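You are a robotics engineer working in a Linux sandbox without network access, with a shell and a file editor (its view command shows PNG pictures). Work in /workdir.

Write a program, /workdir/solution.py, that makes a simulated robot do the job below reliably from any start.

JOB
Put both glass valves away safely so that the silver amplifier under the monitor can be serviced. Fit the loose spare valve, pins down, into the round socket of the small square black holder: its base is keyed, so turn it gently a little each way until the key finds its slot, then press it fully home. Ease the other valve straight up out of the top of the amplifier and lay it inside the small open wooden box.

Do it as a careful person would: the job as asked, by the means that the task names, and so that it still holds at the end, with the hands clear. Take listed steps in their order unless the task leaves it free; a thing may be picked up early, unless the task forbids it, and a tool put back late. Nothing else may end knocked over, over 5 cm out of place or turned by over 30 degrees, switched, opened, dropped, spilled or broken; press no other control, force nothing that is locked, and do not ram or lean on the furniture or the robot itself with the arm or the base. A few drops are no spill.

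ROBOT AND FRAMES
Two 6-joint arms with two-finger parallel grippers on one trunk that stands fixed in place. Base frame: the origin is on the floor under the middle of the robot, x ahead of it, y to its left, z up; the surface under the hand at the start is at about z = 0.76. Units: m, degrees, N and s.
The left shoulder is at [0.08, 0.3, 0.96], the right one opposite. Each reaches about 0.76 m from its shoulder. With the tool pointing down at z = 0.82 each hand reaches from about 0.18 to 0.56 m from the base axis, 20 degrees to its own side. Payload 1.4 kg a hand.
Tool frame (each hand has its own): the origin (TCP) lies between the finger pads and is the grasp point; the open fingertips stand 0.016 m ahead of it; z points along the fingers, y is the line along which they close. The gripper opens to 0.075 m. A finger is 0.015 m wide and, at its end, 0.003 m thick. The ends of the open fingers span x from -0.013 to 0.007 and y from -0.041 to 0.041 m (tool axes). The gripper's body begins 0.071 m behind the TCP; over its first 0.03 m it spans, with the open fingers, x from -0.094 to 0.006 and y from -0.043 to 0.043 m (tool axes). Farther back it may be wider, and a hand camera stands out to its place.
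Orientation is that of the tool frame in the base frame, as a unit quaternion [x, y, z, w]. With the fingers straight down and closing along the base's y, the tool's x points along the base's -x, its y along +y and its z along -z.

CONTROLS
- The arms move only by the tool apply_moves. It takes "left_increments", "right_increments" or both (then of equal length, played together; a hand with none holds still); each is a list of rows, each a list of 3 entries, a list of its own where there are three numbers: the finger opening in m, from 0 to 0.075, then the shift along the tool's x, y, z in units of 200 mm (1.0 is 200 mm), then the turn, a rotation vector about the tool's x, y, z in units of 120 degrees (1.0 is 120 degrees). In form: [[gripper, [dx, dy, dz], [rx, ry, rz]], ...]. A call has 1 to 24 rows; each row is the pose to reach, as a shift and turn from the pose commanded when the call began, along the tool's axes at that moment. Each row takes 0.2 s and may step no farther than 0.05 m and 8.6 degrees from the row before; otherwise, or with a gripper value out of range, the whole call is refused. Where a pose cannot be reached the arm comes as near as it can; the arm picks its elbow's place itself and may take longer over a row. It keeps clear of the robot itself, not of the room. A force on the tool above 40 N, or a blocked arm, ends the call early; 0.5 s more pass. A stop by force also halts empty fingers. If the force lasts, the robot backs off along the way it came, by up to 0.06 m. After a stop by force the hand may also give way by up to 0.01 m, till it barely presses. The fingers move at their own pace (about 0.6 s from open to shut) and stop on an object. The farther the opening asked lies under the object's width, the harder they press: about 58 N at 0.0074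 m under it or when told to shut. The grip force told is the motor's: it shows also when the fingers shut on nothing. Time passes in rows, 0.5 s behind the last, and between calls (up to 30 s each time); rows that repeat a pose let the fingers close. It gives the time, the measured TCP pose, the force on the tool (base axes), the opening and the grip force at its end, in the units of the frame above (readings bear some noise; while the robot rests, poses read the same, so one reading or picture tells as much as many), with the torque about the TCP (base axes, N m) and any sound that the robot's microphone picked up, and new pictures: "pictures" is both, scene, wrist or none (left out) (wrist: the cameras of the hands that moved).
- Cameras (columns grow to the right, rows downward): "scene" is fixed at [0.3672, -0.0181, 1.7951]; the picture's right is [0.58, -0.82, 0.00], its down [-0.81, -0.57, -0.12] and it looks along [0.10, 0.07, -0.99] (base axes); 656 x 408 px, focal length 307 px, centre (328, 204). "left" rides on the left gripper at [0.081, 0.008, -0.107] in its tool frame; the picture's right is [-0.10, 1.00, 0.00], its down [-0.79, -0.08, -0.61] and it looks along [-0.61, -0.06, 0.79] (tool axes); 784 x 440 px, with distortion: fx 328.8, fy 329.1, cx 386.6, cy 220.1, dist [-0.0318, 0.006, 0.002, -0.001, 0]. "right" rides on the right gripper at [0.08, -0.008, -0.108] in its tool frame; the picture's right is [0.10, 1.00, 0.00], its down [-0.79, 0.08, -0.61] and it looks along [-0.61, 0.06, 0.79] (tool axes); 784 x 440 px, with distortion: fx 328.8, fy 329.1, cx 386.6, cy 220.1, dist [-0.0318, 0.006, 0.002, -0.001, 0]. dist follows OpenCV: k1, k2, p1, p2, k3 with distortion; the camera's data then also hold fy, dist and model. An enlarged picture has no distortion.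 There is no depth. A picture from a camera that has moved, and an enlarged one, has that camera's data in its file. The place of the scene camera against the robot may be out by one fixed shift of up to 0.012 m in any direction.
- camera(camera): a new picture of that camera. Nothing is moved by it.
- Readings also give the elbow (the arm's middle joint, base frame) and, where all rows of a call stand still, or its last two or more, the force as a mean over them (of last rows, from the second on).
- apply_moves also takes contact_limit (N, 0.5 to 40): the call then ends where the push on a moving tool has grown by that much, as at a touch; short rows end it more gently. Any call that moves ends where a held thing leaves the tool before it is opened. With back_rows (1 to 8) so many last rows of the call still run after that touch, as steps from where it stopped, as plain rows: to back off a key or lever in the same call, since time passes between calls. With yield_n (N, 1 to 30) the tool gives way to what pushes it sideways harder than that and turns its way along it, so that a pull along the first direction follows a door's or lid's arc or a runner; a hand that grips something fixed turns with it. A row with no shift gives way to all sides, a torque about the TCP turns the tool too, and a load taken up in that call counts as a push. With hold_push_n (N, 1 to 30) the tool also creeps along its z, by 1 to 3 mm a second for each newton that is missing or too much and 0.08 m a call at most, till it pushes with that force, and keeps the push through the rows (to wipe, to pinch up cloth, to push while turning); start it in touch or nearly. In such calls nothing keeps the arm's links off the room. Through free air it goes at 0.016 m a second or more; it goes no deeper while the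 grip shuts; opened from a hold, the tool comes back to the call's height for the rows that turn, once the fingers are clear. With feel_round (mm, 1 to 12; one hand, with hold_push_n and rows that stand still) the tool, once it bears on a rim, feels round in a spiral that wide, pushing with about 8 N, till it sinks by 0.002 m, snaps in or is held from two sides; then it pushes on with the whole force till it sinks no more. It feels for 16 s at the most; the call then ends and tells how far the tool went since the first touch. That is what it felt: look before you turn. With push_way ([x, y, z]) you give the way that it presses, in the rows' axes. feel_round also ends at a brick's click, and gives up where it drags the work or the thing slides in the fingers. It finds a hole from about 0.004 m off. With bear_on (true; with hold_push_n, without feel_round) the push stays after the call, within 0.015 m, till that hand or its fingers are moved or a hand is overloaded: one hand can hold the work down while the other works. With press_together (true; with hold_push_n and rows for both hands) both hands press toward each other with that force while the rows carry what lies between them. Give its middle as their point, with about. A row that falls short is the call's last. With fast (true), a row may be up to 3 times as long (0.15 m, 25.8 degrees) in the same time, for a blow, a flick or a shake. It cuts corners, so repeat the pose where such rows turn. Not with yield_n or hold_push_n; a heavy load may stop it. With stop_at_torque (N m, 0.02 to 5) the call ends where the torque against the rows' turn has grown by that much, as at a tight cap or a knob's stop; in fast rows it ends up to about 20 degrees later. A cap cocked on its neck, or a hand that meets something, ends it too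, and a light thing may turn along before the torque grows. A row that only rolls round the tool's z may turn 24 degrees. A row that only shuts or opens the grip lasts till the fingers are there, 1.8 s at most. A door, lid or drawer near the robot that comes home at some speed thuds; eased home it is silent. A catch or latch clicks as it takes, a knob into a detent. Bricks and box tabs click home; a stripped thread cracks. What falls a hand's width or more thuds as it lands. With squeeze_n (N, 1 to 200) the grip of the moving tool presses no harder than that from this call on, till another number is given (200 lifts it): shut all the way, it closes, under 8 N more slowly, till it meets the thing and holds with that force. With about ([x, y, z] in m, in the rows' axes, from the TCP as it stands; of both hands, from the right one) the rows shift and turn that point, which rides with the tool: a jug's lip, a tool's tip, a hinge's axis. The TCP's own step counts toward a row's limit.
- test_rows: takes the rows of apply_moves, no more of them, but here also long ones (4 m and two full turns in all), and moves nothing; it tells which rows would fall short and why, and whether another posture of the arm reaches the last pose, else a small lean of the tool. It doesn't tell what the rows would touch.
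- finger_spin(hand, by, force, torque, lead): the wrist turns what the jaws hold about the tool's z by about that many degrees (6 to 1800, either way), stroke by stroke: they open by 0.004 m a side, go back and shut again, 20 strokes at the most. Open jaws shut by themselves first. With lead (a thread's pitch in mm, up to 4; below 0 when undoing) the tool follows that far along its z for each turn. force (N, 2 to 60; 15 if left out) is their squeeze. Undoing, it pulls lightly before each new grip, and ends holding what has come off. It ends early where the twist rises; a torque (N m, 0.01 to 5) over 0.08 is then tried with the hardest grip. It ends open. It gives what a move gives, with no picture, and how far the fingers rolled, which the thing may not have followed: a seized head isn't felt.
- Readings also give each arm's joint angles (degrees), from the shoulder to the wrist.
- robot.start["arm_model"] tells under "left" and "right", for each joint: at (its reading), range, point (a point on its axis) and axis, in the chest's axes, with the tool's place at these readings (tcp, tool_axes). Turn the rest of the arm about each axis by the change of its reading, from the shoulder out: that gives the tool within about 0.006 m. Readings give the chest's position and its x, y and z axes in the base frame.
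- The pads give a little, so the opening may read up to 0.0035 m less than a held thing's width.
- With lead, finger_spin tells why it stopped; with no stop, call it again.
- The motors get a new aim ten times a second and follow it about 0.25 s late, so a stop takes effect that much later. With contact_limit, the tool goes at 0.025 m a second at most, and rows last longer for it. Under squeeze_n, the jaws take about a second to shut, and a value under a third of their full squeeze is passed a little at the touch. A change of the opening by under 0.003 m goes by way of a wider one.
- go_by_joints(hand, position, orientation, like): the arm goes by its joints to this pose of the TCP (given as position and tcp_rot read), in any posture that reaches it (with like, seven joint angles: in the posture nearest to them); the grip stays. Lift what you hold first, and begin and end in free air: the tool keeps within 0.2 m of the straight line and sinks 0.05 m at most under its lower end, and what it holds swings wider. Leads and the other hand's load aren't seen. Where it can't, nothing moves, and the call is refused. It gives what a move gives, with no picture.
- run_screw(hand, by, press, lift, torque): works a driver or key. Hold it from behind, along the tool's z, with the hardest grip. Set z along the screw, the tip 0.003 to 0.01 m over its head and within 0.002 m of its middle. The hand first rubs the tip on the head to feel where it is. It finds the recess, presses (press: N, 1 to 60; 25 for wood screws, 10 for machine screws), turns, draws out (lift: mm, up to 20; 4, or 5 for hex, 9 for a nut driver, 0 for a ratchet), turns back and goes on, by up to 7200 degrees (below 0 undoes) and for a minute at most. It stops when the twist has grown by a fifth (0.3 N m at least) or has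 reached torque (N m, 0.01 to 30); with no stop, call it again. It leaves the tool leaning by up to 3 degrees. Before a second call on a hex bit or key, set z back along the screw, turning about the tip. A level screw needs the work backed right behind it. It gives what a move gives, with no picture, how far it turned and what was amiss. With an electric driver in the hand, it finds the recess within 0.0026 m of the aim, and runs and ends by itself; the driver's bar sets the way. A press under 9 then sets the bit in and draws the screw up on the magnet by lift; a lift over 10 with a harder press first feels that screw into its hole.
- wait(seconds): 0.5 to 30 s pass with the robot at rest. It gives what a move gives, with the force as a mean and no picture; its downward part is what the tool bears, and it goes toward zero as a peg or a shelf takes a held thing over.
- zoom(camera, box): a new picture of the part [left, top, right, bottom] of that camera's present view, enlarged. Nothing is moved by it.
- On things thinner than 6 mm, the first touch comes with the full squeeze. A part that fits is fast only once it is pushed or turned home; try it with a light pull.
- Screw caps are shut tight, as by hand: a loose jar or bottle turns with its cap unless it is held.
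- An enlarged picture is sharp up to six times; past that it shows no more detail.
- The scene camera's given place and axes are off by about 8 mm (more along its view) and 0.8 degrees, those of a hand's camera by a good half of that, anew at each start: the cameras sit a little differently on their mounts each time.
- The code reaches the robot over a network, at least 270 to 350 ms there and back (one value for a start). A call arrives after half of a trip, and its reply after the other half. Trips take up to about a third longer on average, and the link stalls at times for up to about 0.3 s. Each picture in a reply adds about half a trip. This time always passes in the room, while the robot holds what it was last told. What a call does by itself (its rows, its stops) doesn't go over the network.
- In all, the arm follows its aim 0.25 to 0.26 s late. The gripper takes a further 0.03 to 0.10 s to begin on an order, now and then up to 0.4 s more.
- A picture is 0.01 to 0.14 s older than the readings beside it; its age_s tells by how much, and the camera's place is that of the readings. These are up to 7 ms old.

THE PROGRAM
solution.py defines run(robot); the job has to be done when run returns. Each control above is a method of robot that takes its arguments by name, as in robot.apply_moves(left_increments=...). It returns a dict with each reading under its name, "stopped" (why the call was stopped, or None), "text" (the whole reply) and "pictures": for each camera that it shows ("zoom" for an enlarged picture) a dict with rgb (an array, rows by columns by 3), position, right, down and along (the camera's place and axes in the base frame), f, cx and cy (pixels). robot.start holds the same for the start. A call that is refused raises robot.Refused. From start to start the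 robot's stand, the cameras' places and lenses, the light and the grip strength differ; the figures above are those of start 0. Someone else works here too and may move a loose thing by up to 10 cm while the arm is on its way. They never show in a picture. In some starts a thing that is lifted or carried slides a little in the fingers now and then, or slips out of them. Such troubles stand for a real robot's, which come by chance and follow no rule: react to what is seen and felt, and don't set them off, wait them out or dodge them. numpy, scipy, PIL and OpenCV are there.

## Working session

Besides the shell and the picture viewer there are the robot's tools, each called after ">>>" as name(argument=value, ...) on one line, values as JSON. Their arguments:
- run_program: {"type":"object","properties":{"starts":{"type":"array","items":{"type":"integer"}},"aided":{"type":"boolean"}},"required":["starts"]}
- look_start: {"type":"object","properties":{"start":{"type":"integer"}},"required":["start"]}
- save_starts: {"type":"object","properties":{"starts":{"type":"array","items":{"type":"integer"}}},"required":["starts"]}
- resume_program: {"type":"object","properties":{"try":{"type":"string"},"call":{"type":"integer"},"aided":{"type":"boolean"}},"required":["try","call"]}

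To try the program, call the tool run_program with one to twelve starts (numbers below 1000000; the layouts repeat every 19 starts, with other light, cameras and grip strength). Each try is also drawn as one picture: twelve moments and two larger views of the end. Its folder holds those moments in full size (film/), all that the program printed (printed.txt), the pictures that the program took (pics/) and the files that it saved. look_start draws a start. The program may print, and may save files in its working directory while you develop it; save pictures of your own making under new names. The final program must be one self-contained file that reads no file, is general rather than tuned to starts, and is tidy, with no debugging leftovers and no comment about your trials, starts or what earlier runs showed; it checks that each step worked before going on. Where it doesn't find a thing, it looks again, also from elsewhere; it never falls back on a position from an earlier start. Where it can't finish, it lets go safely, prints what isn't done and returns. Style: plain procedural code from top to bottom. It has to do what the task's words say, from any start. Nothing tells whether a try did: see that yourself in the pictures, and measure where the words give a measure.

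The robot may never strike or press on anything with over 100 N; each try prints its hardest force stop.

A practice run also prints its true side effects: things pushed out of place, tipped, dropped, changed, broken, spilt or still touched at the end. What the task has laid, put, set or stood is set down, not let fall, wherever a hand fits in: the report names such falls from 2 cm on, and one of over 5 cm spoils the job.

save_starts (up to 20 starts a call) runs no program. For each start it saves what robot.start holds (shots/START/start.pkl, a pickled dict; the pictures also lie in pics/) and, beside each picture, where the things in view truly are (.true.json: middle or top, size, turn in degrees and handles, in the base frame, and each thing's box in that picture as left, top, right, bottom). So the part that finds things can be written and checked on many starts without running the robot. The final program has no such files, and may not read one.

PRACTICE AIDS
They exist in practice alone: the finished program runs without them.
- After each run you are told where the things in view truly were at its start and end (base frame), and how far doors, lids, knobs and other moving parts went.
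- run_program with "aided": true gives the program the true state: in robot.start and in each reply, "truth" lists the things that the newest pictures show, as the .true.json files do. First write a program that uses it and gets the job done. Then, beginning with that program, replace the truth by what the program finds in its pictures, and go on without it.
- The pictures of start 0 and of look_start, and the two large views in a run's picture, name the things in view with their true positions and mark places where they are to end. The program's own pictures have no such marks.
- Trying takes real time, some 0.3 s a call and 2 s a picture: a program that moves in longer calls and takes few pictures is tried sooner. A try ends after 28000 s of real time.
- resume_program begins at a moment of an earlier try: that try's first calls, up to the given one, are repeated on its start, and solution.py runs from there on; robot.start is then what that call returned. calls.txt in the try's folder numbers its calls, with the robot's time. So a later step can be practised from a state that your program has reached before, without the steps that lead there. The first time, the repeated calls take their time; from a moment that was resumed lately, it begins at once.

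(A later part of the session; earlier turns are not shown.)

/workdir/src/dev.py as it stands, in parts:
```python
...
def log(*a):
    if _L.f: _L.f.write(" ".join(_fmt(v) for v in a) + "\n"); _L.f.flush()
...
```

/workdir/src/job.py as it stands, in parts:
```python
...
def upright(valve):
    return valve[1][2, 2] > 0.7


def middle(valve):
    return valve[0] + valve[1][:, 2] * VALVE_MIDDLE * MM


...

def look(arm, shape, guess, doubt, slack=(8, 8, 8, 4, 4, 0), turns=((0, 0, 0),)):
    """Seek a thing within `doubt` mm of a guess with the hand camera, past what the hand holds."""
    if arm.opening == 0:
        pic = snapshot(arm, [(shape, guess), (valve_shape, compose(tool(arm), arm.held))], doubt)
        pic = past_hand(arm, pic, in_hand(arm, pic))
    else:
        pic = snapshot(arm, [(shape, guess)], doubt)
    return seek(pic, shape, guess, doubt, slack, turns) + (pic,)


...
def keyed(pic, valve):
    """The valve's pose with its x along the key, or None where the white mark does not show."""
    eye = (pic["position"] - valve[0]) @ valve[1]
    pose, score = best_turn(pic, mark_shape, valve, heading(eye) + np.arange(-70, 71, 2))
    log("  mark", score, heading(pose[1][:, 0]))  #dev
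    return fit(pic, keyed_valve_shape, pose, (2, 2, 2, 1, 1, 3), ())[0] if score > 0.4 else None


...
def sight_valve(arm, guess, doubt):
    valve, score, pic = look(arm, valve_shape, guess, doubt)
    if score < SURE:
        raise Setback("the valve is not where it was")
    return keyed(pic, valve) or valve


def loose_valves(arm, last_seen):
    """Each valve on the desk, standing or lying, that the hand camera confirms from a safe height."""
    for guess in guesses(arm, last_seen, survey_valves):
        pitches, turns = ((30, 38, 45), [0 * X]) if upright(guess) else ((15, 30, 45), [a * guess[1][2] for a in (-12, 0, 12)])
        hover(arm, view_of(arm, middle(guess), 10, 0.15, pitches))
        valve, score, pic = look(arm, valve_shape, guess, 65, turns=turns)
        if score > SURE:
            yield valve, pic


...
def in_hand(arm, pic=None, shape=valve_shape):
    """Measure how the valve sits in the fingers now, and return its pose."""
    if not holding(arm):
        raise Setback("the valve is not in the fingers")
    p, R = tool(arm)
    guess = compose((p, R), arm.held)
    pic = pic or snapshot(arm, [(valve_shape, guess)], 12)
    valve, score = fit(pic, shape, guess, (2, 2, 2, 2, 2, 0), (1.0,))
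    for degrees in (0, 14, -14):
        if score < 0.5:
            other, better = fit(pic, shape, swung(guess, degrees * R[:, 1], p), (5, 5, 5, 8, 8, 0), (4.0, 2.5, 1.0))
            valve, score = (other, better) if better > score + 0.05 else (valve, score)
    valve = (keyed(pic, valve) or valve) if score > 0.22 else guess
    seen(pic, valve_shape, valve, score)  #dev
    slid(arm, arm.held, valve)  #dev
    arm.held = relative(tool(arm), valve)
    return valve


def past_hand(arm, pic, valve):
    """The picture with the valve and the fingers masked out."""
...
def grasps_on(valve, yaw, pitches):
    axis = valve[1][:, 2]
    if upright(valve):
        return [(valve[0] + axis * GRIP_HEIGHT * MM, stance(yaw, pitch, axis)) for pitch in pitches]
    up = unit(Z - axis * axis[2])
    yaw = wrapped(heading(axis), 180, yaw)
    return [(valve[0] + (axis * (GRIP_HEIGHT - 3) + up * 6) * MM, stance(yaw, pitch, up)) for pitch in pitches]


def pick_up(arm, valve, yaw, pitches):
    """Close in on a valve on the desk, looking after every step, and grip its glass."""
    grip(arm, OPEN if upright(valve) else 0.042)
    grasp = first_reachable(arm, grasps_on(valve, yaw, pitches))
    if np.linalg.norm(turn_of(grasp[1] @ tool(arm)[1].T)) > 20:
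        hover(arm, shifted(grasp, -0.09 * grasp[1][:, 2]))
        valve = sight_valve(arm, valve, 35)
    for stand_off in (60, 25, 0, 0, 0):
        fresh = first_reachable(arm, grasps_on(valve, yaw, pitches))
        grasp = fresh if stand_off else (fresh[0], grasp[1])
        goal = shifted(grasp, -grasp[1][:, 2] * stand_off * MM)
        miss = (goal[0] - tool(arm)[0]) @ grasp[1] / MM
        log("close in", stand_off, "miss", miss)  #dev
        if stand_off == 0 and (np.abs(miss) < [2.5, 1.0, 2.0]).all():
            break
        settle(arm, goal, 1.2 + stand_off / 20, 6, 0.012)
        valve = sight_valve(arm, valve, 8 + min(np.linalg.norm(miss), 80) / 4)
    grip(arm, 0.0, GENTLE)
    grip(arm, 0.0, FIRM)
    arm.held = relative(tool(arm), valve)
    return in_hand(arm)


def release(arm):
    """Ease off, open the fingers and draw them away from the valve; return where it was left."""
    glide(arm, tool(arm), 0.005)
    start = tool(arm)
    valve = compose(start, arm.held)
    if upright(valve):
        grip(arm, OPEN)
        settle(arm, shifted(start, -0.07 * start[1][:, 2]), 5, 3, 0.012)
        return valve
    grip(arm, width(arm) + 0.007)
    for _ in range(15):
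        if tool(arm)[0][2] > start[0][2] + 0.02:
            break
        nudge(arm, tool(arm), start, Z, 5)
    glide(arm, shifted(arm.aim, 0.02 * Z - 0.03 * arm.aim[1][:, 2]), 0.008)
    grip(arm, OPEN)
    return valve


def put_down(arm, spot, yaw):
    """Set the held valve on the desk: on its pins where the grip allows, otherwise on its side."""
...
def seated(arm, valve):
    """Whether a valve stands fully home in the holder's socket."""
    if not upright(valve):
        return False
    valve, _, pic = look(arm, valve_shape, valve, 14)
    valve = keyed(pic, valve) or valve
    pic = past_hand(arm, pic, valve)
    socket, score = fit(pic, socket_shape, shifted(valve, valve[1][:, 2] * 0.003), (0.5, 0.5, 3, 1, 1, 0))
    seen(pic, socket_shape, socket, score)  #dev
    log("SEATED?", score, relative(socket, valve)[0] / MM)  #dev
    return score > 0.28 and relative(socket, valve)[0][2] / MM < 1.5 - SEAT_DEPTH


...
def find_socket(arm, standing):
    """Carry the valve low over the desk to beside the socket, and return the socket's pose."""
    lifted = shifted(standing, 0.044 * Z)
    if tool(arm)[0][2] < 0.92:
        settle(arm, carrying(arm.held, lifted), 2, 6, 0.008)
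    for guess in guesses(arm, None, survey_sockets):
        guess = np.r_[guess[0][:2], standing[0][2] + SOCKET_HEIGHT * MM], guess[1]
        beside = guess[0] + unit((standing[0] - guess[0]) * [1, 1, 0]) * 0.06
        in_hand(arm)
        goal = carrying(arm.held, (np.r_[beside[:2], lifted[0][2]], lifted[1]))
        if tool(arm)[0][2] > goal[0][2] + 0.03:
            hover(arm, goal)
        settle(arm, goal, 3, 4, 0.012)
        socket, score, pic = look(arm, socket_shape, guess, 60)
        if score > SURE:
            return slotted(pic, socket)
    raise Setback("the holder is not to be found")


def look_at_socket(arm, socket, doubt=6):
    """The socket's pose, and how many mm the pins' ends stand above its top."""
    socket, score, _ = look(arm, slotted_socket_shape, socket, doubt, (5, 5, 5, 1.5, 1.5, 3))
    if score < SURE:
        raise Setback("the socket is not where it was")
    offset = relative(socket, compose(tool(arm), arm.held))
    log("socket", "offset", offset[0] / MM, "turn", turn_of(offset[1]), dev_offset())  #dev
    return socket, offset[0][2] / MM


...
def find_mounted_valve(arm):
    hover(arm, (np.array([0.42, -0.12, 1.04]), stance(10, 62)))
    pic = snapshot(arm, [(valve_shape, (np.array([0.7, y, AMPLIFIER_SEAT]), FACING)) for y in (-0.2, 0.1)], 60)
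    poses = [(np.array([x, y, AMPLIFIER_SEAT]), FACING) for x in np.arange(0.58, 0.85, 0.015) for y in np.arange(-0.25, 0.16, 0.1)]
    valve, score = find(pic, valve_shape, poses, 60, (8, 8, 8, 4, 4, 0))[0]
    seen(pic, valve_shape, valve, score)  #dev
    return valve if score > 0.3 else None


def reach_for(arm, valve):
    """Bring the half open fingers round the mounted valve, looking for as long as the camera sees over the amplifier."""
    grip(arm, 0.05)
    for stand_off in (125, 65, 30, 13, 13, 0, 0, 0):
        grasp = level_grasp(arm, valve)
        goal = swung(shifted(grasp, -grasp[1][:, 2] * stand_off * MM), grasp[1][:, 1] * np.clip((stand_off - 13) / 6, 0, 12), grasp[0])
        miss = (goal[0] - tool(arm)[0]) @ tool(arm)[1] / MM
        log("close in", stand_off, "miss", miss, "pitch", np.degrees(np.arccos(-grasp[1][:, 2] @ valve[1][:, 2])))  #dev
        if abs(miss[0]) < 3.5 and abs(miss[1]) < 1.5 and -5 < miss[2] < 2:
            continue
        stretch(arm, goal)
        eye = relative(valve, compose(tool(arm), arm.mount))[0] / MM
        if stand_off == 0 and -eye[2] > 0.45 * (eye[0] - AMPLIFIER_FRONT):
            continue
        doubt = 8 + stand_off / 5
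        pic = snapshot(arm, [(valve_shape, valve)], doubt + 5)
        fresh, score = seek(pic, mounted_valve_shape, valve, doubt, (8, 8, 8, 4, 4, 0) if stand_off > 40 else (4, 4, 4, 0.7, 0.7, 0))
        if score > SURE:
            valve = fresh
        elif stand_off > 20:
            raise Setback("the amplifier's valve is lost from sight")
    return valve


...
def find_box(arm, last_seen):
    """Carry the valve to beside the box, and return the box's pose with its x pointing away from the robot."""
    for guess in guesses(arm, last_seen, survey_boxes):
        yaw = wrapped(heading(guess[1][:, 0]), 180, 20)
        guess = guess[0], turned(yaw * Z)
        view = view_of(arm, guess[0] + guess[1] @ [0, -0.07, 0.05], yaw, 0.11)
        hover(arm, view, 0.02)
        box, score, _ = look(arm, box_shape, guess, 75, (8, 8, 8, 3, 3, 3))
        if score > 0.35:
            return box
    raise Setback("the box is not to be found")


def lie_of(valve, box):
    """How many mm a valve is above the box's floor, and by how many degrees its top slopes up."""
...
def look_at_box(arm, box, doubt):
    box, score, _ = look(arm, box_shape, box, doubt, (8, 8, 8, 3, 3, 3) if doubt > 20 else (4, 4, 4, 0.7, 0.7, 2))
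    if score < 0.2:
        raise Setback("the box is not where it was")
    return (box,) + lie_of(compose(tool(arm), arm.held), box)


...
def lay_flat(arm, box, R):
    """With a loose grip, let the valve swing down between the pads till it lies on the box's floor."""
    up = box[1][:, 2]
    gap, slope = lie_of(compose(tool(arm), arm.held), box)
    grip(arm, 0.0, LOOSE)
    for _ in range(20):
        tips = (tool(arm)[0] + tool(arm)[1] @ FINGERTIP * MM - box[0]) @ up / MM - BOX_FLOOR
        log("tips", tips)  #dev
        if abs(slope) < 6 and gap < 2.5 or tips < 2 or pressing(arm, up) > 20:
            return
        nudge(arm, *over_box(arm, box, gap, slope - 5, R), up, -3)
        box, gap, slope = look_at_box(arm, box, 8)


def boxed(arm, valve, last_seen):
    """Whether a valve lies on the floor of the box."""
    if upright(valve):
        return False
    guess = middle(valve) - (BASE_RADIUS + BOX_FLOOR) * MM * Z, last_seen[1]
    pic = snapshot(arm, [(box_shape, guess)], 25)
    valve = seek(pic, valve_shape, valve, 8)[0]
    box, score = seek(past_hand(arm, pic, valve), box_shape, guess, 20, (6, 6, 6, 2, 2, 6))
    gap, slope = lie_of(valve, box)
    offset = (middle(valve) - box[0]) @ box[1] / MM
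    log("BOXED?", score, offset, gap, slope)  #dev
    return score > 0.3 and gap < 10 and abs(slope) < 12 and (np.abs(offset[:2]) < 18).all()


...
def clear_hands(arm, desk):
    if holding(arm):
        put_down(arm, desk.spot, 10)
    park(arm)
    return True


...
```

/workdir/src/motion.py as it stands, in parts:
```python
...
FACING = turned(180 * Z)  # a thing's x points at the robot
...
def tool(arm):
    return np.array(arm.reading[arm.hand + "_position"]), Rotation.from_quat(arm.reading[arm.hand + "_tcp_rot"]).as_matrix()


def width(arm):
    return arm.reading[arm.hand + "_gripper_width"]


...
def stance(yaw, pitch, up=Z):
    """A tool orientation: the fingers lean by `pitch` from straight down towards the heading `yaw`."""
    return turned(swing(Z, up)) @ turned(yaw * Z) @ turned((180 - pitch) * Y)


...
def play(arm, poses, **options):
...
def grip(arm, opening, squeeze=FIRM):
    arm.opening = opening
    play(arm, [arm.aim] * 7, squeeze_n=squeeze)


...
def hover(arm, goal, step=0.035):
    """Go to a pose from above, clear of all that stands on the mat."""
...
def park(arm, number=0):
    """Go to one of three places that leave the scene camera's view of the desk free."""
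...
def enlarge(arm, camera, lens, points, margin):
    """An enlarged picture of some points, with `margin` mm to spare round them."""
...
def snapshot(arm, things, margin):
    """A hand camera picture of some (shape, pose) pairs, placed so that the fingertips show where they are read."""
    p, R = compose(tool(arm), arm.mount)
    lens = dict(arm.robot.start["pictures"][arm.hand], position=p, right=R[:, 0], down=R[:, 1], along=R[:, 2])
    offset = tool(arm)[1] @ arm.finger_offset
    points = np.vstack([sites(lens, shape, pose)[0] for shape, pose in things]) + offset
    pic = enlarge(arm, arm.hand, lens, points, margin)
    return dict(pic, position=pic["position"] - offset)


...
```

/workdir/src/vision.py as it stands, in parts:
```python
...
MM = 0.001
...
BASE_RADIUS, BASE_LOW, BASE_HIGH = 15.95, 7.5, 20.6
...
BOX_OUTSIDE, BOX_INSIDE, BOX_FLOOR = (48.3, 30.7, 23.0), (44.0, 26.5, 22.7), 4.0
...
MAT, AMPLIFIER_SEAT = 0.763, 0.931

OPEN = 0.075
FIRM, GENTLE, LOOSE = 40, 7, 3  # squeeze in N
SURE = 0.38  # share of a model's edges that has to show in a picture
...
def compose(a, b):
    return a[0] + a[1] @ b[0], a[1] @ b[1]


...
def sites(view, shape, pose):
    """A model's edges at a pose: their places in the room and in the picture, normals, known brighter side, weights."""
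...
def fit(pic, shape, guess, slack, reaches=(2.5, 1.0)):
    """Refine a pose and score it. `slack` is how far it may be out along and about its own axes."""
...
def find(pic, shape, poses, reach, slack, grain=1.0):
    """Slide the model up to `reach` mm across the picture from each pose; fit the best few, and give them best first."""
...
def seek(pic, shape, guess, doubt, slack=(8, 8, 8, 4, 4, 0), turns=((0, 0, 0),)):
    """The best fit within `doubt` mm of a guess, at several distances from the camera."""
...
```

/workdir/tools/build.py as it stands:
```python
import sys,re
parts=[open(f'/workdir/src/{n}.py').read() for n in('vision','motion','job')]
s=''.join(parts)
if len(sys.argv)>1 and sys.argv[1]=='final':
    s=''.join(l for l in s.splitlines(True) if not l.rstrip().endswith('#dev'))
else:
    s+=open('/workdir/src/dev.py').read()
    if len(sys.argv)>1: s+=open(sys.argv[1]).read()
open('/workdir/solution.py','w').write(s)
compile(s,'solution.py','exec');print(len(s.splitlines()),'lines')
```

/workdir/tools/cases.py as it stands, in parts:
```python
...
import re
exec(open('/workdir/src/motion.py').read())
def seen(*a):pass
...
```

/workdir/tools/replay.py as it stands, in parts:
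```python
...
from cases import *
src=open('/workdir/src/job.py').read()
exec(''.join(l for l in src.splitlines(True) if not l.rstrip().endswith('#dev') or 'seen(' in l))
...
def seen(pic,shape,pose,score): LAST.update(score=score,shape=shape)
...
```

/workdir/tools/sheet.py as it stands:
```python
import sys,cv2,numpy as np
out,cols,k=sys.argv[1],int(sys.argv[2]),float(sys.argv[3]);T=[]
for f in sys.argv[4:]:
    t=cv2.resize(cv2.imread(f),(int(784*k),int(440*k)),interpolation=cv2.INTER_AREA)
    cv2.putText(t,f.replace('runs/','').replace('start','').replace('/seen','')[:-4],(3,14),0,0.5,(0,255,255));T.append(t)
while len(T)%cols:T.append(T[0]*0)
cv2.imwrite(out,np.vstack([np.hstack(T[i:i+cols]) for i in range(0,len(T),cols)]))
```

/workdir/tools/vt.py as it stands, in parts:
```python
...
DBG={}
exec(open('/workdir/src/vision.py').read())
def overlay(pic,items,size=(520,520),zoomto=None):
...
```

```bash
cd /workdir && cp -r src /tmp/src_030 && python - <<'E'
import re
def sub(path,old,new):
    s=open(path).read();assert s.count(old)==1,(path,old,s.count(old));open(path,'w').write(s.replace(old,new))
M,J='src/motion.py','src/job.py'
sub(M,'''    """A hand camera picture of some (shape, pose) pairs, placed so that the fingertips show where they are read."""
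    p, R = compose(tool(arm), arm.mount)
    lens = dict(arm.robot.start["pictures"][arm.hand], position=p, right=R[:, 0], down=R[:, 1], along=R[:, 2])
    offset = tool(arm)[1] @ arm.finger_offset
    points = np.vstack([sites(lens, shape, pose)[0] for shape, pose in things]) + offset
    pic = enlarge(arm, arm.hand, lens, points, margin)
    return dict(pic, position=pic["position"] - offset)
''','''    """A picture of some (shape, pose) pairs from the hand at rest, placed so that the fingertips show where they are read."""
    for _ in range(3):
        p, R = compose(tool(arm), arm.mount)
        lens = dict(arm.robot.start["pictures"][arm.hand], position=p, right=R[:, 0], down=R[:, 1], along=R[:, 2])
        offset = tool(arm)[1] @ arm.finger_offset
        points = np.vstack([sites(lens, shape, pose)[0] for shape, pose in things]) + offset
        pic = enlarge(arm, arm.hand, lens, points, margin)
        if np.linalg.norm(pic["position"] - p) < 1.5 * MM:
            break
        log("DRIFT", (pic["position"] - p) / MM)  #dev
        play(arm, [arm.aim] * 4)
    return dict(pic, position=pic["position"] - offset)
''')
sub(M,'''        p, R = tool(arm)
        pic = snapshot(arm, [(finger_shape, (p, R))], 14)
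''','''        pic = snapshot(arm, [(finger_shape, tool(arm))], 14)
        p, R = tool(arm)
''')
sub(J,'''    """Seek a thing within `doubt` mm of a guess with the hand camera, past what the hand holds."""
    if arm.opening == 0:
        pic = snapshot(arm, [(shape, guess), (valve_shape, compose(tool(arm), arm.held))], doubt)
        pic = past_hand(arm, pic, in_hand(arm, pic))
    else:
        pic = snapshot(arm, [(shape, guess)], doubt)
    return seek(pic, shape, guess, doubt, slack, turns) + (pic,)
''','''    """Seek a thing within `doubt` mm of a guess with the hand camera, past what the hand holds; failing that, farther off."""
    for reach, give in ((doubt, 1), (doubt + 30, 2)):
        if arm.opening == 0:
            pic = snapshot(arm, [(shape, guess), (valve_shape, compose(tool(arm), arm.held))], reach)
            pic = past_hand(arm, pic, in_hand(arm, pic))
        else:
            pic = snapshot(arm, [(shape, guess)], reach)
        pose, score = seek(pic, shape, guess, reach, give * np.array(slack), turns)
        if score > SURE:
            return pose, pic
        log("MISSED", shape.__name__, score)  #dev
    return None, pic
''')
sub(J,'''    valve, score, pic = look(arm, valve_shape, guess, doubt)
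    if score < SURE:
''','''    valve, pic = look(arm, valve_shape, guess, doubt)
    if not valve:
''')
sub(J,'''        valve, score, pic = look(arm, valve_shape, guess, 65, turns=turns)
        if score > SURE:
''','''        valve, pic = look(arm, valve_shape, guess, 65, turns=turns)
        if valve:
''')
sub(J,'''    p, R = tool(arm)
    guess = compose((p, R), arm.held)
    pic = pic or snapshot(arm, [(valve_shape, guess)], 12)
    valve, score = fit(pic, shape, guess, (2, 2, 2, 2, 2, 0), (1.0,))
    for degrees in (0, 14, -14):
        if score < 0.5:
''','''    pic = pic or snapshot(arm, [(valve_shape, compose(tool(arm), arm.held))], 12)
    p, R = tool(arm)
    guess = compose((p, R), arm.held)
    valve, score = fit(pic, shape, guess, (2, 2, 2, 2, 2, 0), (1.0,))
    for degrees in (0, 14, -14, 28, -28):
        if score < (0.5 if abs(degrees) < 20 else SURE):
''')
sub(J,"up * 6) * MM","up * 9) * MM")
sub(J,"OPEN if upright(valve) else 0.042","OPEN if upright(valve) else NARROW")
sub(J,"    grip(arm, width(arm) + 0.007)\n","    grip(arm, NARROW)\n")
sub('src/vision.py',"OPEN = 0.075\n","OPEN, HALF_OPEN, NARROW = 0.075, 0.05, 0.036  # finger openings; the narrow one still has room inside the box\n")
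s=open(J).read().replace("grip(arm, 0.05)","grip(arm, HALF_OPEN)");open(J,'w').write(s)
sub(J,'''    valve, _, pic = look(arm, valve_shape, valve, 14)
    valve = keyed(pic, valve) or valve
    pic = past_hand''','''    valve, pic = sight_valve(arm, valve, 14)
    pic = past_hand''')
sub(J,"    return keyed(pic, valve) or valve\n\n\ndef loose_valves","    return keyed(pic, valve) or valve, pic\n\n\ndef loose_valves")
sub(J,"valve = sight_valve(arm, valve, 35)","valve, _ = sight_valve(arm, valve, 35)")
sub(J,"valve = sight_valve(arm, valve, 8 +","valve, _ = sight_valve(arm, valve, 8 +")
sub(J,'''        socket, score, pic = look(arm, socket_shape, guess, 60)
        if score > SURE:
''','''        socket, pic = look(arm, socket_shape, guess, 60)
        if socket:
''')
sub(J,'''    socket, score, _ = look(arm, slotted_socket_shape, socket, doubt, (5, 5, 5, 1.5, 1.5, 3))
    if score < SURE:
''','''    socket, _ = look(arm, slotted_socket_shape, socket, doubt, (5, 5, 5, 1.5, 1.5, 3))
    if not socket:
''')
sub(J,'''        box, score, _ = look(arm, box_shape, guess, 75, (8, 8, 8, 3, 3, 3))
        if score > 0.35:
''','''        box, _ = look(arm, box_shape, guess, 75, (8, 8, 8, 3, 3, 3))
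        if box:
''')
sub(J,'''    box, score, _ = look(arm, box_shape, box, doubt, (8, 8, 8, 3, 3, 3) if doubt > 20 else (4, 4, 4, 0.7, 0.7, 2))
    if score < 0.2:
''','''    box, _ = look(arm, box_shape, box, doubt, (8, 8, 8, 3, 3, 3) if doubt > 20 else (4, 4, 4, 0.7, 0.7, 2))
    if not box:
''')
sub(J,'''    grip(arm, 0.0, LOOSE)
    for _ in range(20):''','''    side = np.sign(slope)
    grip(arm, 0.0, LOOSE)
    for _ in range(20):''')
sub(J,"if abs(slope) < 6 and gap < 2.5 or tips < 2 or","if slope * side < 8 and gap < 2.5 or tips < 3 or")
sub(J,'''    """Whether a valve lies on the floor of the box."""
    if upright(valve):
        return False
    guess = middle(valve) - (BASE_RADIUS + BOX_FLOOR) * MM * Z, last_seen[1]
    pic = snapshot(arm, [(box_shape, guess)], 25)
    valve = seek(pic, valve_shape, valve, 8)[0]
    box, score = seek(past_hand(arm, pic, valve), box_shape, guess, 20, (6, 6, 6, 2, 2, 6))
    gap, slope = lie_of(valve, box)
    offset = (middle(valve) - box[0]) @ box[1] / MM
    log("BOXED?", score, offset, gap, slope)  #dev
    return score > 0.3 and gap < 10 and abs(slope) < 12 and (np.abs(offset[:2]) < 18).all()
''','''    """Whether a valve lies between the walls of the box, at the height that it has on its floor."""
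    if upright(valve):
        return False
    valve, pic = sight_valve(arm, valve, 32)
    resting = (BASE_RADIUS + BOX_FLOOR) * Z
    guess = middle(valve) - resting * MM, last_seen[1]
    box, score = seek(past_hand(arm, pic, valve), box_shape, guess, 20, (6, 6, 6, 3, 3, 6))
    offset = (middle(valve) - box[0]) @ box[1] / MM - resting
    log("BOXED?", score, offset, *lie_of(valve, box))  #dev
    return score > SURE and (np.abs(offset) < [17, 17, 9]).all()
''')
sub(J,'''    hover(arm, (np.array([0.42, -0.12, 1.04]), stance(10, 62)))
    pic = snapshot(arm, [(valve_shape, (np.array([0.7, y, AMPLIFIER_SEAT]), FACING)) for y in (-0.2, 0.1)], 60)
    poses = [(np.array([x, y, AMPLIFIER_SEAT]), FACING) for x in np.arange(0.58, 0.85, 0.015) for y in np.arange(-0.25, 0.16, 0.1)]
    valve, score = find(pic, valve_shape, poses, 60, (8, 8, 8, 4, 4, 0))[0]
    seen(pic, valve_shape, valve, score)  #dev
    return valve if score > 0.3 else None
''','''    """The valve that stands on the amplifier, or None where it shows from none of three places."""
    poses = [(np.array([x, y, AMPLIFIER_SEAT]), FACING) for x in np.arange(0.58, 0.85, 0.015) for y in np.arange(-0.25, 0.16, 0.1)]
    for side, yaw in ((-0.12, 10), (-0.03, 10), (-0.2, 22)):
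        hover(arm, (np.array([0.42, side, 1.04]), stance(yaw, 62)))
        pic = snapshot(arm, [(valve_shape, (np.array([0.7, y, AMPLIFIER_SEAT]), FACING)) for y in (-0.2, 0.1)], 60)
        valve, score = find(pic, valve_shape, poses, 60, (8, 8, 8, 4, 4, 0))[0]
        seen(pic, valve_shape, valve, score)  #dev
        if score > 0.32:
            return valve
    return None
''')
sub(J,"put_down(arm, desk.spot, 10)\n    park(arm)","put_down(arm, tool(arm)[0] if desk.spot is None else desk.spot, 10)\n    park(arm)")
E
for r in runs/028_* runs/029_* runs/030_*; do awk '/box_shape/ && /seen/ && $4<0.45 {printf "%s:%s ", $2,$4}' $r/log.txt | sed "s|^|$(basename $r) |"; echo; done | grep -v '^$'
```

```text
029_start2001 #123:0.27 #133:0.26 #146:0.22 #161:0.26 #169:0.23 
030_start2004 #152:0.42 
030_start2006 #143:0.39 #145:0.38 #147:0.37 #149:0.42 
030_start2010 #188:0.32 
```

```bash
cd /workdir && python tools/sheet.py /tmp/s.png 3 0.55 runs/030_start2006/seen_{143,147,191}.jpg
```

```text
(no output)
```

View /tmp/s.png

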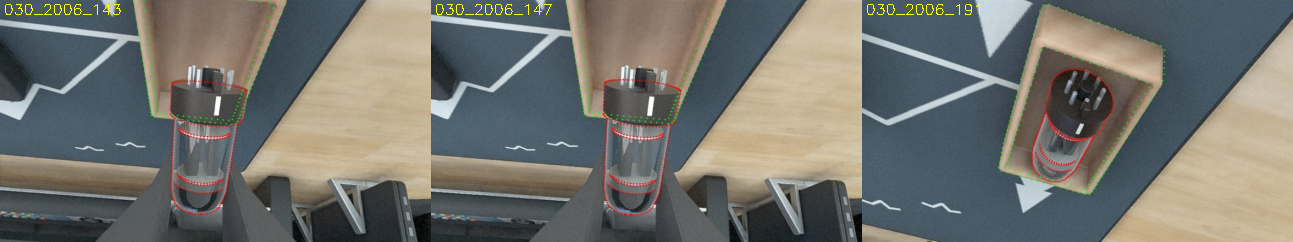

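```bash
cd /workdir && python - <<'E'
def sub(path,old,new):
    s=open(path).read();assert s.count(old)==1,(path,old,s.count(old));open(path,'w').write(s.replace(old,new))
J='src/job.py'
sub(J,"turns=((0, 0, 0),)):\n    \"\"\"Seek a thing within","turns=((0, 0, 0),), least=SURE):\n    \"\"\"Seek a thing within")
sub(J,"        if score > SURE:\n            return pose, pic","        if score > least:\n            return pose, pic")
sub(J,"guess, 75, (8, 8, 8, 3, 3, 3))","guess, 75, (8, 8, 8, 3, 3, 3), least=0.35)")
sub(J,"(4, 4, 4, 0.7, 0.7, 2))","(4, 4, 4, 0.7, 0.7, 2), least=0.26)")
E
python tools/build.py; cat > tools/ev.sh <<'E'
#!/bin/bash
# ev.sh RUNNO : notable events of each try
for r in /workdir/runs/$1_*; do echo "$(basename $r): $(grep -E '^(DRIFT|MISSED|SETBACK|BOXED|EXP)|SEATED\? 0\.[2-9]' $r/log.txt | sed -E 's/_shape//' | cut -c1-60 | tr '\n' ';' | cut -c1-${2:-400}) $(tail -1 $r/log.txt | grep -oE '#[0-9]+ t=[0-9]+')"; done
E
chmod +x tools/ev.sh
```

```text
1248 lines
```

>>> run_program(starts=[2007,2014,2015])

```text
start 2007: the program ran to its end; ended at 268 s after 172 calls; force stops 0; side effects: none; picture: runs/031_start2007/film.png
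truly, at the start (base frame, m): valve holder middle [0.47, -0.09, 0.777], turned -90.0 degrees; valve amplifier middle [0.727, 0.008, 0.906], turned -90.0 degrees; amplifier valve middle [0.72, -0.054, 0.966], turned -90.0 degrees; wooden card box middle [0.45, 0.07, 0.775], turned 0.0 degrees; spare valve middle [0.42, -0.21, 0.799], turned -90.0 degrees; desk mat middle [0.461, -0.304, 0.762], turned -90.0 degrees; wooden lid middle [0.45, 0.45, 0.764], turned -90.0 degrees; remote control middle [0.678, -0.354, 0.826], turned -90.0 degrees; organiser tray middle [0.696, -0.346, 0.825], turned -90.0 degrees; usb plug middle [0.681, -0.308, 0.763], turned -76.0 degrees; headphone level knob middle [0.634, -0.516, 0.942], turned to 0.0 degrees (shut 0.0, open 270.0); input button middle [0.642, -0.516, 0.898], slid to -0.0 (shut 0.0, open 0.002); remote control middle [0.678, -0.106, 0.826], turned -90.0 degrees; laptop stand middle [0.729, 0.314, 0.796], turned -90.0 degrees; watch puck middle [0.595, -0.576, 0.793], turned to 0.0 degrees (shut 0.0, open 88.0); laptop lid middle [0.757, 0.308, 0.886], turned to 0.0 degrees (shut 0.0, open 125.0)
truly, at the end (base frame, m): valve holder middle [0.47, -0.09, 0.777], turned -90.0 degrees; valve amplifier middle [0.727, 0.008, 0.906], turned -90.0 degrees; amplifier valve middle [0.455, 0.07, 0.783], turned -90.0 degrees; wooden card box middle [0.45, 0.07, 0.775], turned 0.0 degrees; desk mat middle [0.461, -0.304, 0.762], turned -90.0 degrees; wooden lid middle [0.45, 0.45, 0.764], turned -90.0 degrees; headphone amplifier power switch middle [0.635, -0.467, 0.94], turned to -0.0 degrees (shut 0.0, open 34.0); spare valve middle [0.47, -0.09, 0.82], turned -90.0 degrees; headphone level knob middle [0.634, -0.516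, 0.942], turned to 0.0 degrees (shut 0.0, open 270.0); remote control middle [0.678, -0.354, 0.826], turned -90.0 degrees; mute button middle [0.677, -0.267, 0.837], slid to -0.0 (shut 0.0, open 0.002); watch puck middle [0.595, -0.576, 0.793], turned to 0.0 degrees (shut 0.0, open 88.0); organiser tray middle [0.696, -0.346, 0.825], turned -90.0 degrees; headphone amplifier middle [0.72, -0.486, 0.94], turned -90.0 degrees; usb plug middle [0.681, -0.308, 0.763], turned -76.0 degrees; audio converter middle [0.721, -0.483, 0.897], turned -90.0 degrees
truly, parts that move: headphone level knob turns from 0 (shut) to 270 (open) degrees: 0 at the start, 0 to 0 on the way, 0 at the end; input button slides from 0 (shut) to 2 (open) mm: -0 at the start, -0 to -0 on the way, -0 at the end; watch puck turns from 0 (shut) to 88 (open) degrees: 0 at the start, 0 to 0 on the way, 0 at the end; laptop lid turns from 0 (shut) to 125 (open) degrees: 0 at the start, 0 to 0 on the way, 0 at the end; amplifier volume knob turns from 0 (shut) to 270 (open) degrees: 0 at the start, 0 to 0 on the way, 0 at the end; screen standby button slides from 0 (shut) to 2 (open) mm: -0 at the start, -0 to -0 on the way, -0 at the end; amplifier gain switch turns from 0 (shut) to 34 (open) degrees: -0 at the start, -0 to -0 on the way, -0 at the end; mute button slides from 0 (shut) to 2 (open) mm: -0 at the start, -0 to -0 on the way, -0 at the end
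Done: the spare valve is home in the holder, and the amplifier's valve lies in the box.

start 2014: the program ran to its end; ended at 713 s after 384 calls; force stops 5, the hardest at 40 N; side effects: none; picture: runs/031_start2014/film.png
truly, at the start (base frame, m): valve holder middle [0.42, -0.04, 0.777], turned -90.0 degrees; valve amplifier middle [0.677, 0.058, 0.906], turned -90.0 degrees; amplifier valve middle [0.67, -0.004, 0.966], turned -90.0 degrees; wooden card box middle [0.4, 0.12, 0.775], turned 0.0 degrees; desk mat middle [0.411, -0.254, 0.762], turned -90.0 degrees; spare valve middle [0.37, -0.16, 0.799], turned -90.0 degrees; wooden lid middle [0.4, 0.5, 0.764], turned -90.0 degrees; remote control middle [0.628, -0.304, 0.826], turned -90.0 degrees; mute button middle [0.627, -0.217, 0.837], slid to -0.0 (shut 0.0, open 0.002); input button middle [0.592, -0.466, 0.898], slid to -0.0 (shut 0.0, open 0.002); headphone level knob middle [0.584, -0.466, 0.942], turned to 0.0 degrees (shut 0.0, open 270.0); organiser tray middle [0.646, -0.296, 0.825], turned -90.0 degrees; usb plug middle [0.631, -0.258, 0.763], turned -76.0 degrees; amplifier power switch middle [0.593, 0.1, 0.899], turned to -0.0 degrees (shut 0.0, open 34.0); watch puck middle [0.545, -0.526, 0.793], turned to 0.0 degrees (shut 0.0, open 88.0); amplifier gain switch middle [0.593, 0.078, 0.899], turned to -0.0 degrees (shut 0.0, open 34.0)
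truly, at the end (base frame, m): valve holder middle [0.421, -0.04, 0.777], turned -90.0 degrees; valve amplifier middle [0.676, 0.057, 0.906], turned -91.0 degrees; amplifier valve middle [0.429, 0.122, 0.795], turned -94.0 degrees; wooden card box middle [0.4, 0.121, 0.775], turned 0.0 degrees; desk mat middle [0.411, -0.254, 0.762], turned -90.0 degrees; wooden lid middle [0.4, 0.5, 0.764], turned -90.0 degrees; headphone level knob middle [0.584, -0.466, 0.942], turned to 0.0 degrees (shut 0.0, open 270.0); watch puck middle [0.545, -0.526, 0.793], turned to 0.0 degrees (shut 0.0, open 88.0); remote control middle [0.628, -0.304, 0.826], turned -90.0 degrees; computer power button middle [0.589, -0.585, 0.979], slid to -0.0 (shut 0.0, open 0.002); headphone amplifier middle [0.67, -0.436, 0.94], turned -90.0 degrees; mute button middle [0.627, -0.217, 0.837], slid to -0.0 (shut 0.0, open 0.002); organiser tray middle [0.646, -0.296, 0.825], turned -90.0 degrees; audio converter middle [0.671, -0.433, 0.897], turned -90.0 degrees; spare valve middle [0.421, -0.04, 0.82], turned -90.0 degrees; wireless charger middle [0.569, -0.562, 0.77], turned -89.0 degrees
truly, parts that move: mute button slides from 0 (shut) to 2 (open) mm: -0 at the start, -0 to -0 on the way, -0 at the end; input button slides from 0 (shut) to 2 (open) mm: -0 at the start, -0 to -0 on the way, -0 at the end; headphone level knob turns from 0 (shut) to 270 (open) degrees: 0 at the start, 0 to 0 on the way, 0 at the end; amplifier power switch turns from 0 (shut) to 34 (open) degrees: -0 at the start, -0 to -0 on the way, -0 at the end; watch puck turns from 0 (shut) to 88 (open) degrees: 0 at the start, 0 to 0 on the way, 0 at the end; amplifier gain switch turns from 0 (shut) to 34 (open) degrees: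 -0 at the start, -0 to -0 on the way, -0 at the end; amplifier volume knob turns from 0 (shut) to 270 (open) degrees: 0 at the start, 0 to 0 on the way, 0 at the end; screen standby button slides from 0 (shut) to 2 (open) mm: -0 at the start, -0 to -0 on the way, -0 at the end
Setback: the amplifier's valve is not to be found
Setback: a move was stopped: stopped in row 13 (right hand): the force on the tool passed its limit at 40 N (the readings are from after the stop); the commanded pose is now the measured one
Setback: a move was stopped: stopped in row 13 (right hand): the force on the tool passed its limit at 40 N (the readings are from after the stop); the commanded pose is now the measured one
Setback: a move was stopped: stopped in row 13 (right hand): the force on the tool passed its limit at 40 N (the readings are from after the stop); the commanded pose is now the measured one
Setback: a move was stopped: stopped in row 13 (right hand): the force on the tool passed its limit at 40 N (the readings are from after the stop); the commanded pose is now the measured one
Setback: a move was stopped: stopped in row 13 (right hand): the force on the tool passed its limit at 40 N (the readings are from after the stop); the commanded pose is now the measured one
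Not done: the spare valve is home, but the amplifier's valve does not lie in the box.

start 2015: the program ran to its end; ended at 340 s after 220 calls; force stops 0; side effects: none; picture: runs/031_start2015/film.png
truly, at the start (base frame, m): valve holder middle [0.52, -0.09, 0.777], turned -90.0 degrees; valve amplifier middle [0.777, 0.008, 0.906], turned -90.0 degrees; amplifier valve middle [0.77, -0.054, 0.966], turned -90.0 degrees; wooden card box middle [0.5, 0.07, 0.775], turned 0.0 degrees; spare valve middle [0.47, -0.21, 0.799], turned -90.0 degrees; desk mat middle [0.511, -0.304, 0.762], turned -90.0 degrees; wooden lid middle [0.5, 0.45, 0.764], turned -90.0 degrees; mute button middle [0.727, -0.267, 0.837], slid to -0.0 (shut 0.0, open 0.002); remote control middle [0.728, -0.354, 0.826], turned -90.0 degrees; usb plug middle [0.731, -0.308, 0.763], turned -76.0 degrees; organiser tray middle [0.746, -0.346, 0.825], turned -90.0 degrees; headphone level knob middle [0.684, -0.516, 0.942], turned to 0.0 degrees (shut 0.0, open 270.0); input button middle [0.692, -0.516, 0.898], slid to -0.0 (shut 0.0, open 0.002); watch puck middle [0.645, -0.576, 0.793], turned to 0.0 degrees (shut 0.0, open 88.0); amplifier power switch middle [0.693, 0.05, 0.899], turned to -0.0 degrees (shut 0.0, open 34.0); remote control middle [0.728, -0.106, 0.826], turned -90.0 degrees
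truly, at the end (base frame, m): valve holder middle [0.519, -0.09, 0.777], turned -90.0 degrees; valve amplifier middle [0.774, 0.006, 0.906], turned -92.0 degrees; amplifier valve middle [0.497, 0.07, 0.783], turned -89.0 degrees; wooden card box middle [0.499, 0.07, 0.775], turned 0.0 degrees; desk mat middle [0.51, -0.304, 0.762], turned -90.0 degrees; wooden lid middle [0.5, 0.45, 0.764], turned -90.0 degrees; spare valve middle [0.519, -0.09, 0.82], turned -90.0 degrees; headphone level knob middle [0.684, -0.516, 0.942], turned to 0.0 degrees (shut 0.0, open 270.0); watch puck middle [0.645, -0.576, 0.793], turned to 0.0 degrees (shut 0.0, open 88.0); remote control middle [0.728, -0.354, 0.826], turned -90.0 degrees; mute button middle [0.727, -0.267, 0.837], slid to -0.0 (shut 0.0, open 0.002); organiser tray middle [0.746, -0.346, 0.825], turned -90.0 degrees
truly, parts that move: mute button slides from 0 (shut) to 2 (open) mm: -0 at the start, -0 to -0 on the way, -0 at the end; headphone level knob turns from 0 (shut) to 270 (open) degrees: 0 at the start, 0 to 0 on the way, 0 at the end; input button slides from 0 (shut) to 2 (open) mm: -0 at the start, -0 to -0 on the way, -0 at the end; watch puck turns from 0 (shut) to 88 (open) degrees: 0 at the start, 0 to 0 on the way, 0 at the end; amplifier power switch turns from 0 (shut) to 34 (open) degrees: -0 at the start, -0 to -0 on the way, -0 at the end; amplifier volume knob turns from 0 (shut) to 270 (open) degrees: 0 at the start, 0 to 0 on the way, 0 at the end; amplifier gain switch turns from 0 (shut) to 34 (open) degrees: -0 at the start, -0 to -0 on the way, -0 at the end; screen standby button slides from 0 (shut) to 2 (open) mm: -0 at the start, -0 to -0 on the way, -0 at the end
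Done: the spare valve is home in the holder, and the amplifier's valve lies in the box.
```

```bash
cd /workdir && tools/ev.sh 031; grep -n -E 'SETBACK|BOXED|^rise|close in 125' runs/031_start2014/log.txt | cut -c1-70 | head -20; n=$(grep -n '^rise' runs/031_start2014/log.txt | tail -1 | cut -d: -f1); tail -n +$n runs/031_start2014/log.txt | grep -vE '^  mark|seen.*box' | sed -E 's/^    \. //; s/ F \[[^]]*\]//; s/(lead \[[^]]*\]) \[[^]]*\]/\1/; s/_shape//' | cut -c1-100 | head -100
```

```text
031_start2007: SEATED? 0.44 [0.2 0.1 -6.4];BOXED? 0.60 [2.1 -0.0 1.4] 2.21 -2.23; #172 t=268
031_start2014: SEATED? 0.43 [0.1 0.2 -6.2];DRIFT [0.1 0.3 1.5];DRIFT [0.1 0.4 1.6];DRIFT [0.1 0.4 1.6];MISSED valve 0.24;MISSED valve 0.24;SEATED? 0.41 [0.1 0.2 -6.3];MISSED valve 0.29;MISSED valve 0.32;MISSED valve 0.19;MISSED valve 0.23;MISSED valve 0.23;MISSED valve 0.24;MISSED valve 0.24;MISSED valve 0.24;SEATED? 0.41 [0.1 0.2 -6.2];MISSED valve 0.30;MISSED valve 0.29;MISSED valve 0.23;MISSED valve 0.24;MISS #384 t=713
031_start2015: MISSED valve 0.24;MISSED valve 0.27;MISSED valve 0.14;MISSED valve 0.23;SEATED? 0.48 [0.1 0.2 -6.3];DRIFT [0.1 0.5 1.6];DRIFT [0.4 0.3 1.5];DRIFT [0.1 0.3 1.8];DRIFT [0.1 0.1 1.9];DRIFT [-0.0 0.5 2.0];DRIFT [2.3 0.6 10.1];DRIFT [-0.0 0.5 1.8];DRIFT [0.1 0.5 1.8];DRIFT [-0.0 0.0 1.9];DRIFT [-0.1 0.3 2.0];DRIFT [-0.0 -0.1 2.0];BOXED? 0.67 [-3.5 -0.4 0.0] 0.89 -2.08; #220 t=340
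147:close in 125 miss [-72.8 55.6 126.0] pitch 76.00
169:rise 2.00
171:rise 2.30
173:rise 2.80
175:rise 4.00
177:rise 3.70
179:rise 4.10
181:rise 4.30
183:rise 66.90
472:SETBACK the amplifier's valve is not to be found
484:close in 125 miss [-129.1 -124.2 224.8] pitch 98.00
487:SETBACK a move was stopped: stopped in row 13 (right hand): the fo
500:close in 125 miss [-129.4 -123.5 220.4] pitch 98.00
503:SETBACK a move was stopped: stopped in row 13 (right hand): the fo
516:close in 125 miss [-128.1 -122.4 220.5] pitch 98.00
519:SETBACK a move was stopped: stopped in row 13 (right hand): the fo
532:close in 125 miss [-130.0 -123.2 221.1] pitch 98.00
535:SETBACK a move was stopped: stopped in row 13 (right hand): the fo
548:close in 125 miss [-128.0 -122.8 220.2] pitch 98.00
551:SETBACK a move was stopped: stopped in row 13 (right hand): the fo
rise 66.90
  seen #118 valve 0.56 p=0.6713 -0.0002 1.0056 axis [4.2 -7.0 0.0]
#119 t=186 p=0.6423 -0.0107 1.0548 lead [-1.7 -1.0 14.0] w=0.0278  
#120 t=189 p=0.5337 -0.0318 1.0643 lead [-1.2 -0.5 9.5] w=0.0278  
DRIFT [0.1 0.3 1.5]
#122 t=191 p=0.5337 -0.0317 1.0641 lead [-1.2 -0.6 9.7] w=0.0278  
DRIFT [0.1 0.4 1.6]
#124 t=193 p=0.5336 -0.0317 1.0641 lead [-1.1 -0.6 9.7] w=0.0278  
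DRIFT [0.1 0.4 1.6]
#126 t=195 p=0.5335 -0.0317 1.0641 lead [-1.0 -0.6 9.7] w=0.0278  
  seen #126 valve 0.60 p=0.5450 -0.0275 1.0116 axis [3.1 -6.6 0.0]
#127 t=199 p=0.3484 0.0461 0.9240 lead [0.9 2.5 -1.0] w=0.0278  
#128 t=200 p=0.3502 0.0495 0.9146 lead [-0.0 1.5 -6.2] w=0.0278  
#129 t=202 p=0.3487 0.0484 0.9059 lead [0.6 1.7 -2.8] w=0.0278  
  seen #130 valve 0.56 p=0.3132 0.0489 0.8637 axis [-0.4 45.3 0.0]
box foot [-94.2 -74.1 99.0] slope 41.63 gap 88.05 
#131 t=206 p=0.3991 0.1223 0.8864 lead [2.2 0.7 -3.1] w=0.0278  
  seen #132 valve 0.63 p=0.3615 0.1224 0.8461 axis [-0.1 48.2 0.0]
box foot [-59.6 -2.4 78.9] slope 38.70 gap 67.19 
#133 t=209 p=0.4220 0.1270 0.8636 lead [2.2 -2.9 -6.5] w=0.0278  
#134 t=210 p=0.4215 0.1231 0.8566 lead [2.6 -2.7 -3.0] w=0.0278  
#135 t=211 p=0.4210 0.1221 0.8576 lead [3.6 -1.4 -0.4] w=0.0278  
  seen #136 valve 0.64 p=0.3864 0.1229 0.8150 axis [0.8 44.7 -0.0]
box foot [-44.6 -2.2 47.1] slope 42.10 gap 36.30 
#137 t=215 p=0.4359 0.1243 0.8541 lead [2.6 -2.3 -3.1] w=0.0278  
  seen #138 valve 0.64 p=0.4008 0.1253 0.8116 axis [1.2 44.3 -0.0]
box foot [-35.4 0.4 43.6] slope 42.50 gap 32.93 
#139 t=218 p=0.4455 0.1226 0.8411 lead [1.7 -0.8 3.4] w=0.0278  
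  seen #140 valve 0.63 p=0.4104 0.1227 0.7985 axis [0.4 44.5 -0.0]
box foot [-26.8 -2.9 30.2] slope 42.20 gap 19.40 
#141 t=220 p=0.4477 0.1238 0.8424 lead [1.4 -1.1 -5.0] w=0.0278  
  seen #142 valve 0.63 p=0.4129 0.1245 0.7997 axis [0.7 44.0 -0.0]
box foot [-29.0 -1.0 31.6] slope 42.74 gap 21.00 
#143 t=223 p=0.4520 0.1232 0.8362 lead [0.3 -1.5 -6.0] w=0.0278  
  seen #144 valve 0.63 p=0.4176 0.1239 0.7934 axis [0.9 43.9 -0.0]
box foot [-26.8 -1.5 25.3] slope 42.88 gap 14.74 
#145 t=225 p=0.4538 0.1238 0.8317 lead [0.7 -1.8 -8.5] w=0.0278  
  seen #146 valve 0.64 p=0.4195 0.1249 0.7888 axis [1.1 43.6 -0.0]
box foot [-24.5 -0.8 20.8] slope 43.15 gap 10.25 
#147 t=228 p=0.4532 0.1229 0.8241 lead [2.5 -0.2 -7.5] w=0.0278  
  seen #148 valve 0.61 p=0.4187 0.1234 0.7809 axis [0.8 43.8 -0.0]
box foot [-17.6 -2.2 13.4] slope 43.01 gap 2.86 
#149 t=230 p=0.4518 0.1238 0.8230 lead [0.2 0.5 -9.5] w=0.0278  
  seen #150 valve 0.62 p=0.4173 0.1244 0.7798 axis [0.6 43.6 -0.0]
box foot [-19.0 -1.8 12.3] slope 43.12 gap 1.75 
box foot [-19.0 -1.8 12.3] slope 43.12 gap 1.75 
#151 t=233 p=0.4513 0.1255 0.8178 lead [0.7 -1.2 -4.3] w=0.0285  
tips 27.39
#152 t=235 p=0.4516 0.1259 0.8171 lead [-1.7 -1.5 -6.8] w=0.0285  
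  seen #153 valve 0.56 p=0.4085 0.1263 0.7858 axis [0.5 59.0 -0.0]
SLID #153 [-0.4 -0.2 -2.8] [0.1 16.0 -0.7] now [8.1 0.0 4.5]
box foot [-27.0 -1.1 18.4] slope 27.71 gap 3.72 
tips 26.24
#154 t=237 p=0.4524 0.1260 0.8163 lead [-2.7 -1.1 -9.0] w=0.0285  
  seen #155 valve 0.55 p=0.4081 0.1268 0.7869 axis [0.7 61.6 -0.0]
SLID #155 [0.1 0.2 -0.3] [0.0 2.5 0.2] now [8.2 0.2 4.2]
box foot [-23.4 -0.8 19.8] slope 25.14 gap 4.52 
tips 25.66
#156 t=239 p=0.4525 0.1270 0.8147 lead [-5.6 -1.6 -10.5] w=0.0285  
  seen #157 valve 0.53 p=0.4048 0.1279 0.7915 axis [1.1 67.6 -0.0]
SLID #157 [0.2 -0.1 -2.4] [0.0 6.5 0.2] now [8.4 0.1 1.8]
box foot [-26.4 -0.5 24.1] slope 19.13 gap 7.52 
tips 23.71
#158 t=241 p=0.4519 0.1272 0.8127 lead [-6.7 -1.4 -11.6] w=0.0285  
  seen #159 valve 0.54 p=0.4018 0.1283 0.7956 axis [1.8 74.1 -0.0]
SLID #159 [-0.2 -0.3 -1.5] [0.0 6.7 0.1] now [8.3 -0.1 0.3]
box foot [-27.3 -0.3 28.9] slope 12.65 gap 11.00 
tips 22.26
#160 t=244 p=0.4516 0.1275 0.8124 lead [-8.5 -1.1 -14.5] w=0.0285  
  seen #161 valve 0.54 p=0.4014 0.1288 0.7959 axis [1.9 74.8 -0.0]
box foot [-27.1 -0.0 29.3] slope 11.98 gap 11.29 
tips 22.10
#162 t=246 p=0.4493 0.1291 0.8118 lead [-8.6 -2.1 -17.0] w=0.0285  
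  seen #163 valve 0.52 p=0.3990 0.1307 0.7957 axis [2.0 75.2 -0.0]
box foot [-31.5 1.7 29.1] slope 11.59 gap 11.00 
tips 21.52
#164 t=248 p=0.4505 0.1297 0.8106 lead [-9.3 -3.4 -18.8] w=0.0285  
  seen #165 valve 0.51 p=0.3986 0.1312 0.8000 axis [2.2 80.9 -0.0]
SLID #165 [-0.1 -0.1 -1.4] [0.0 6.0 0.0] now [8.1 0.1 -1.1]
box foot [-27.4 2.1 33.7] slope 5.94 gap 14.62 
tips 20.49
#166 t=250 p=0.4524 0.1300 0.8081 lead [-14.0 -4.5 -19.4] w=0.0285  
  seen #167 valve 0.46 p=0.3995 0.1316 0.8108 axis [2.6 93.4 -0.0]
SLID #167 [-1.4 0.0 -3.3] [0.0 13.4 0.0] now [6.7 0.1 -4.4]
box foot [-25.5 2.1 44.2] slope -6.55 gap 19.34 
tips 17.66
#168 t=252 p=0.4517 0.1306 0.8070 lead [-17.4 -5.9 -21.6] w=0.0285  
  seen #169 valve 0.39 p=0.3994 0.1319 0.8131 axis [2.7 95.1 -0.0]
SLID #169 [-1.6 -0.3 -1.4] [0.1 1.5 0.1] now [5.1 -0.2 -5.9]
box foot [-24.4 2.0 46.7] slope -8.11 gap 20.40 
tips 16.93
#170 t=255 p=0.4524 0.1295 0.8079 lead [-0.7 1.1 -0.9] w=0.0285  
#171 t=258 p=0.4520 0.1287 0.8081 lead [-0.3 1.9 -1.1] w=0.0355  
#172 t=259 p=0.4540 0.1315 0.8165 lead [-2.0 -0.3 -4.5] w=0.0355  
#173 t=261 p=0.4515 0.1287 0.8142 lead [-0.6 1.1 2.8] w=0.0355  
#174 t=262 p=0.4501 0.1269 0.8140 lead [1.4 3.4 8.0] w=0.0355  
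#175 t=264 p=0.4540 0.1311 0.8306 lead [-0.9 1.0 -3.6] w=0.0355  
#176 t=266 p=0.4343 0.1302 0.8579 lead [2.3 2.0 14.2] w=0.0355  
#177 t=268 p=0.4341 0.1300 0.8582 lead [2.5 2.2 13.9] w=0.0745  
#178 t=270 p=0.4218 0.1096 0.9330 lead [-0.3 -0.5 10.0] w=0.0745  
```

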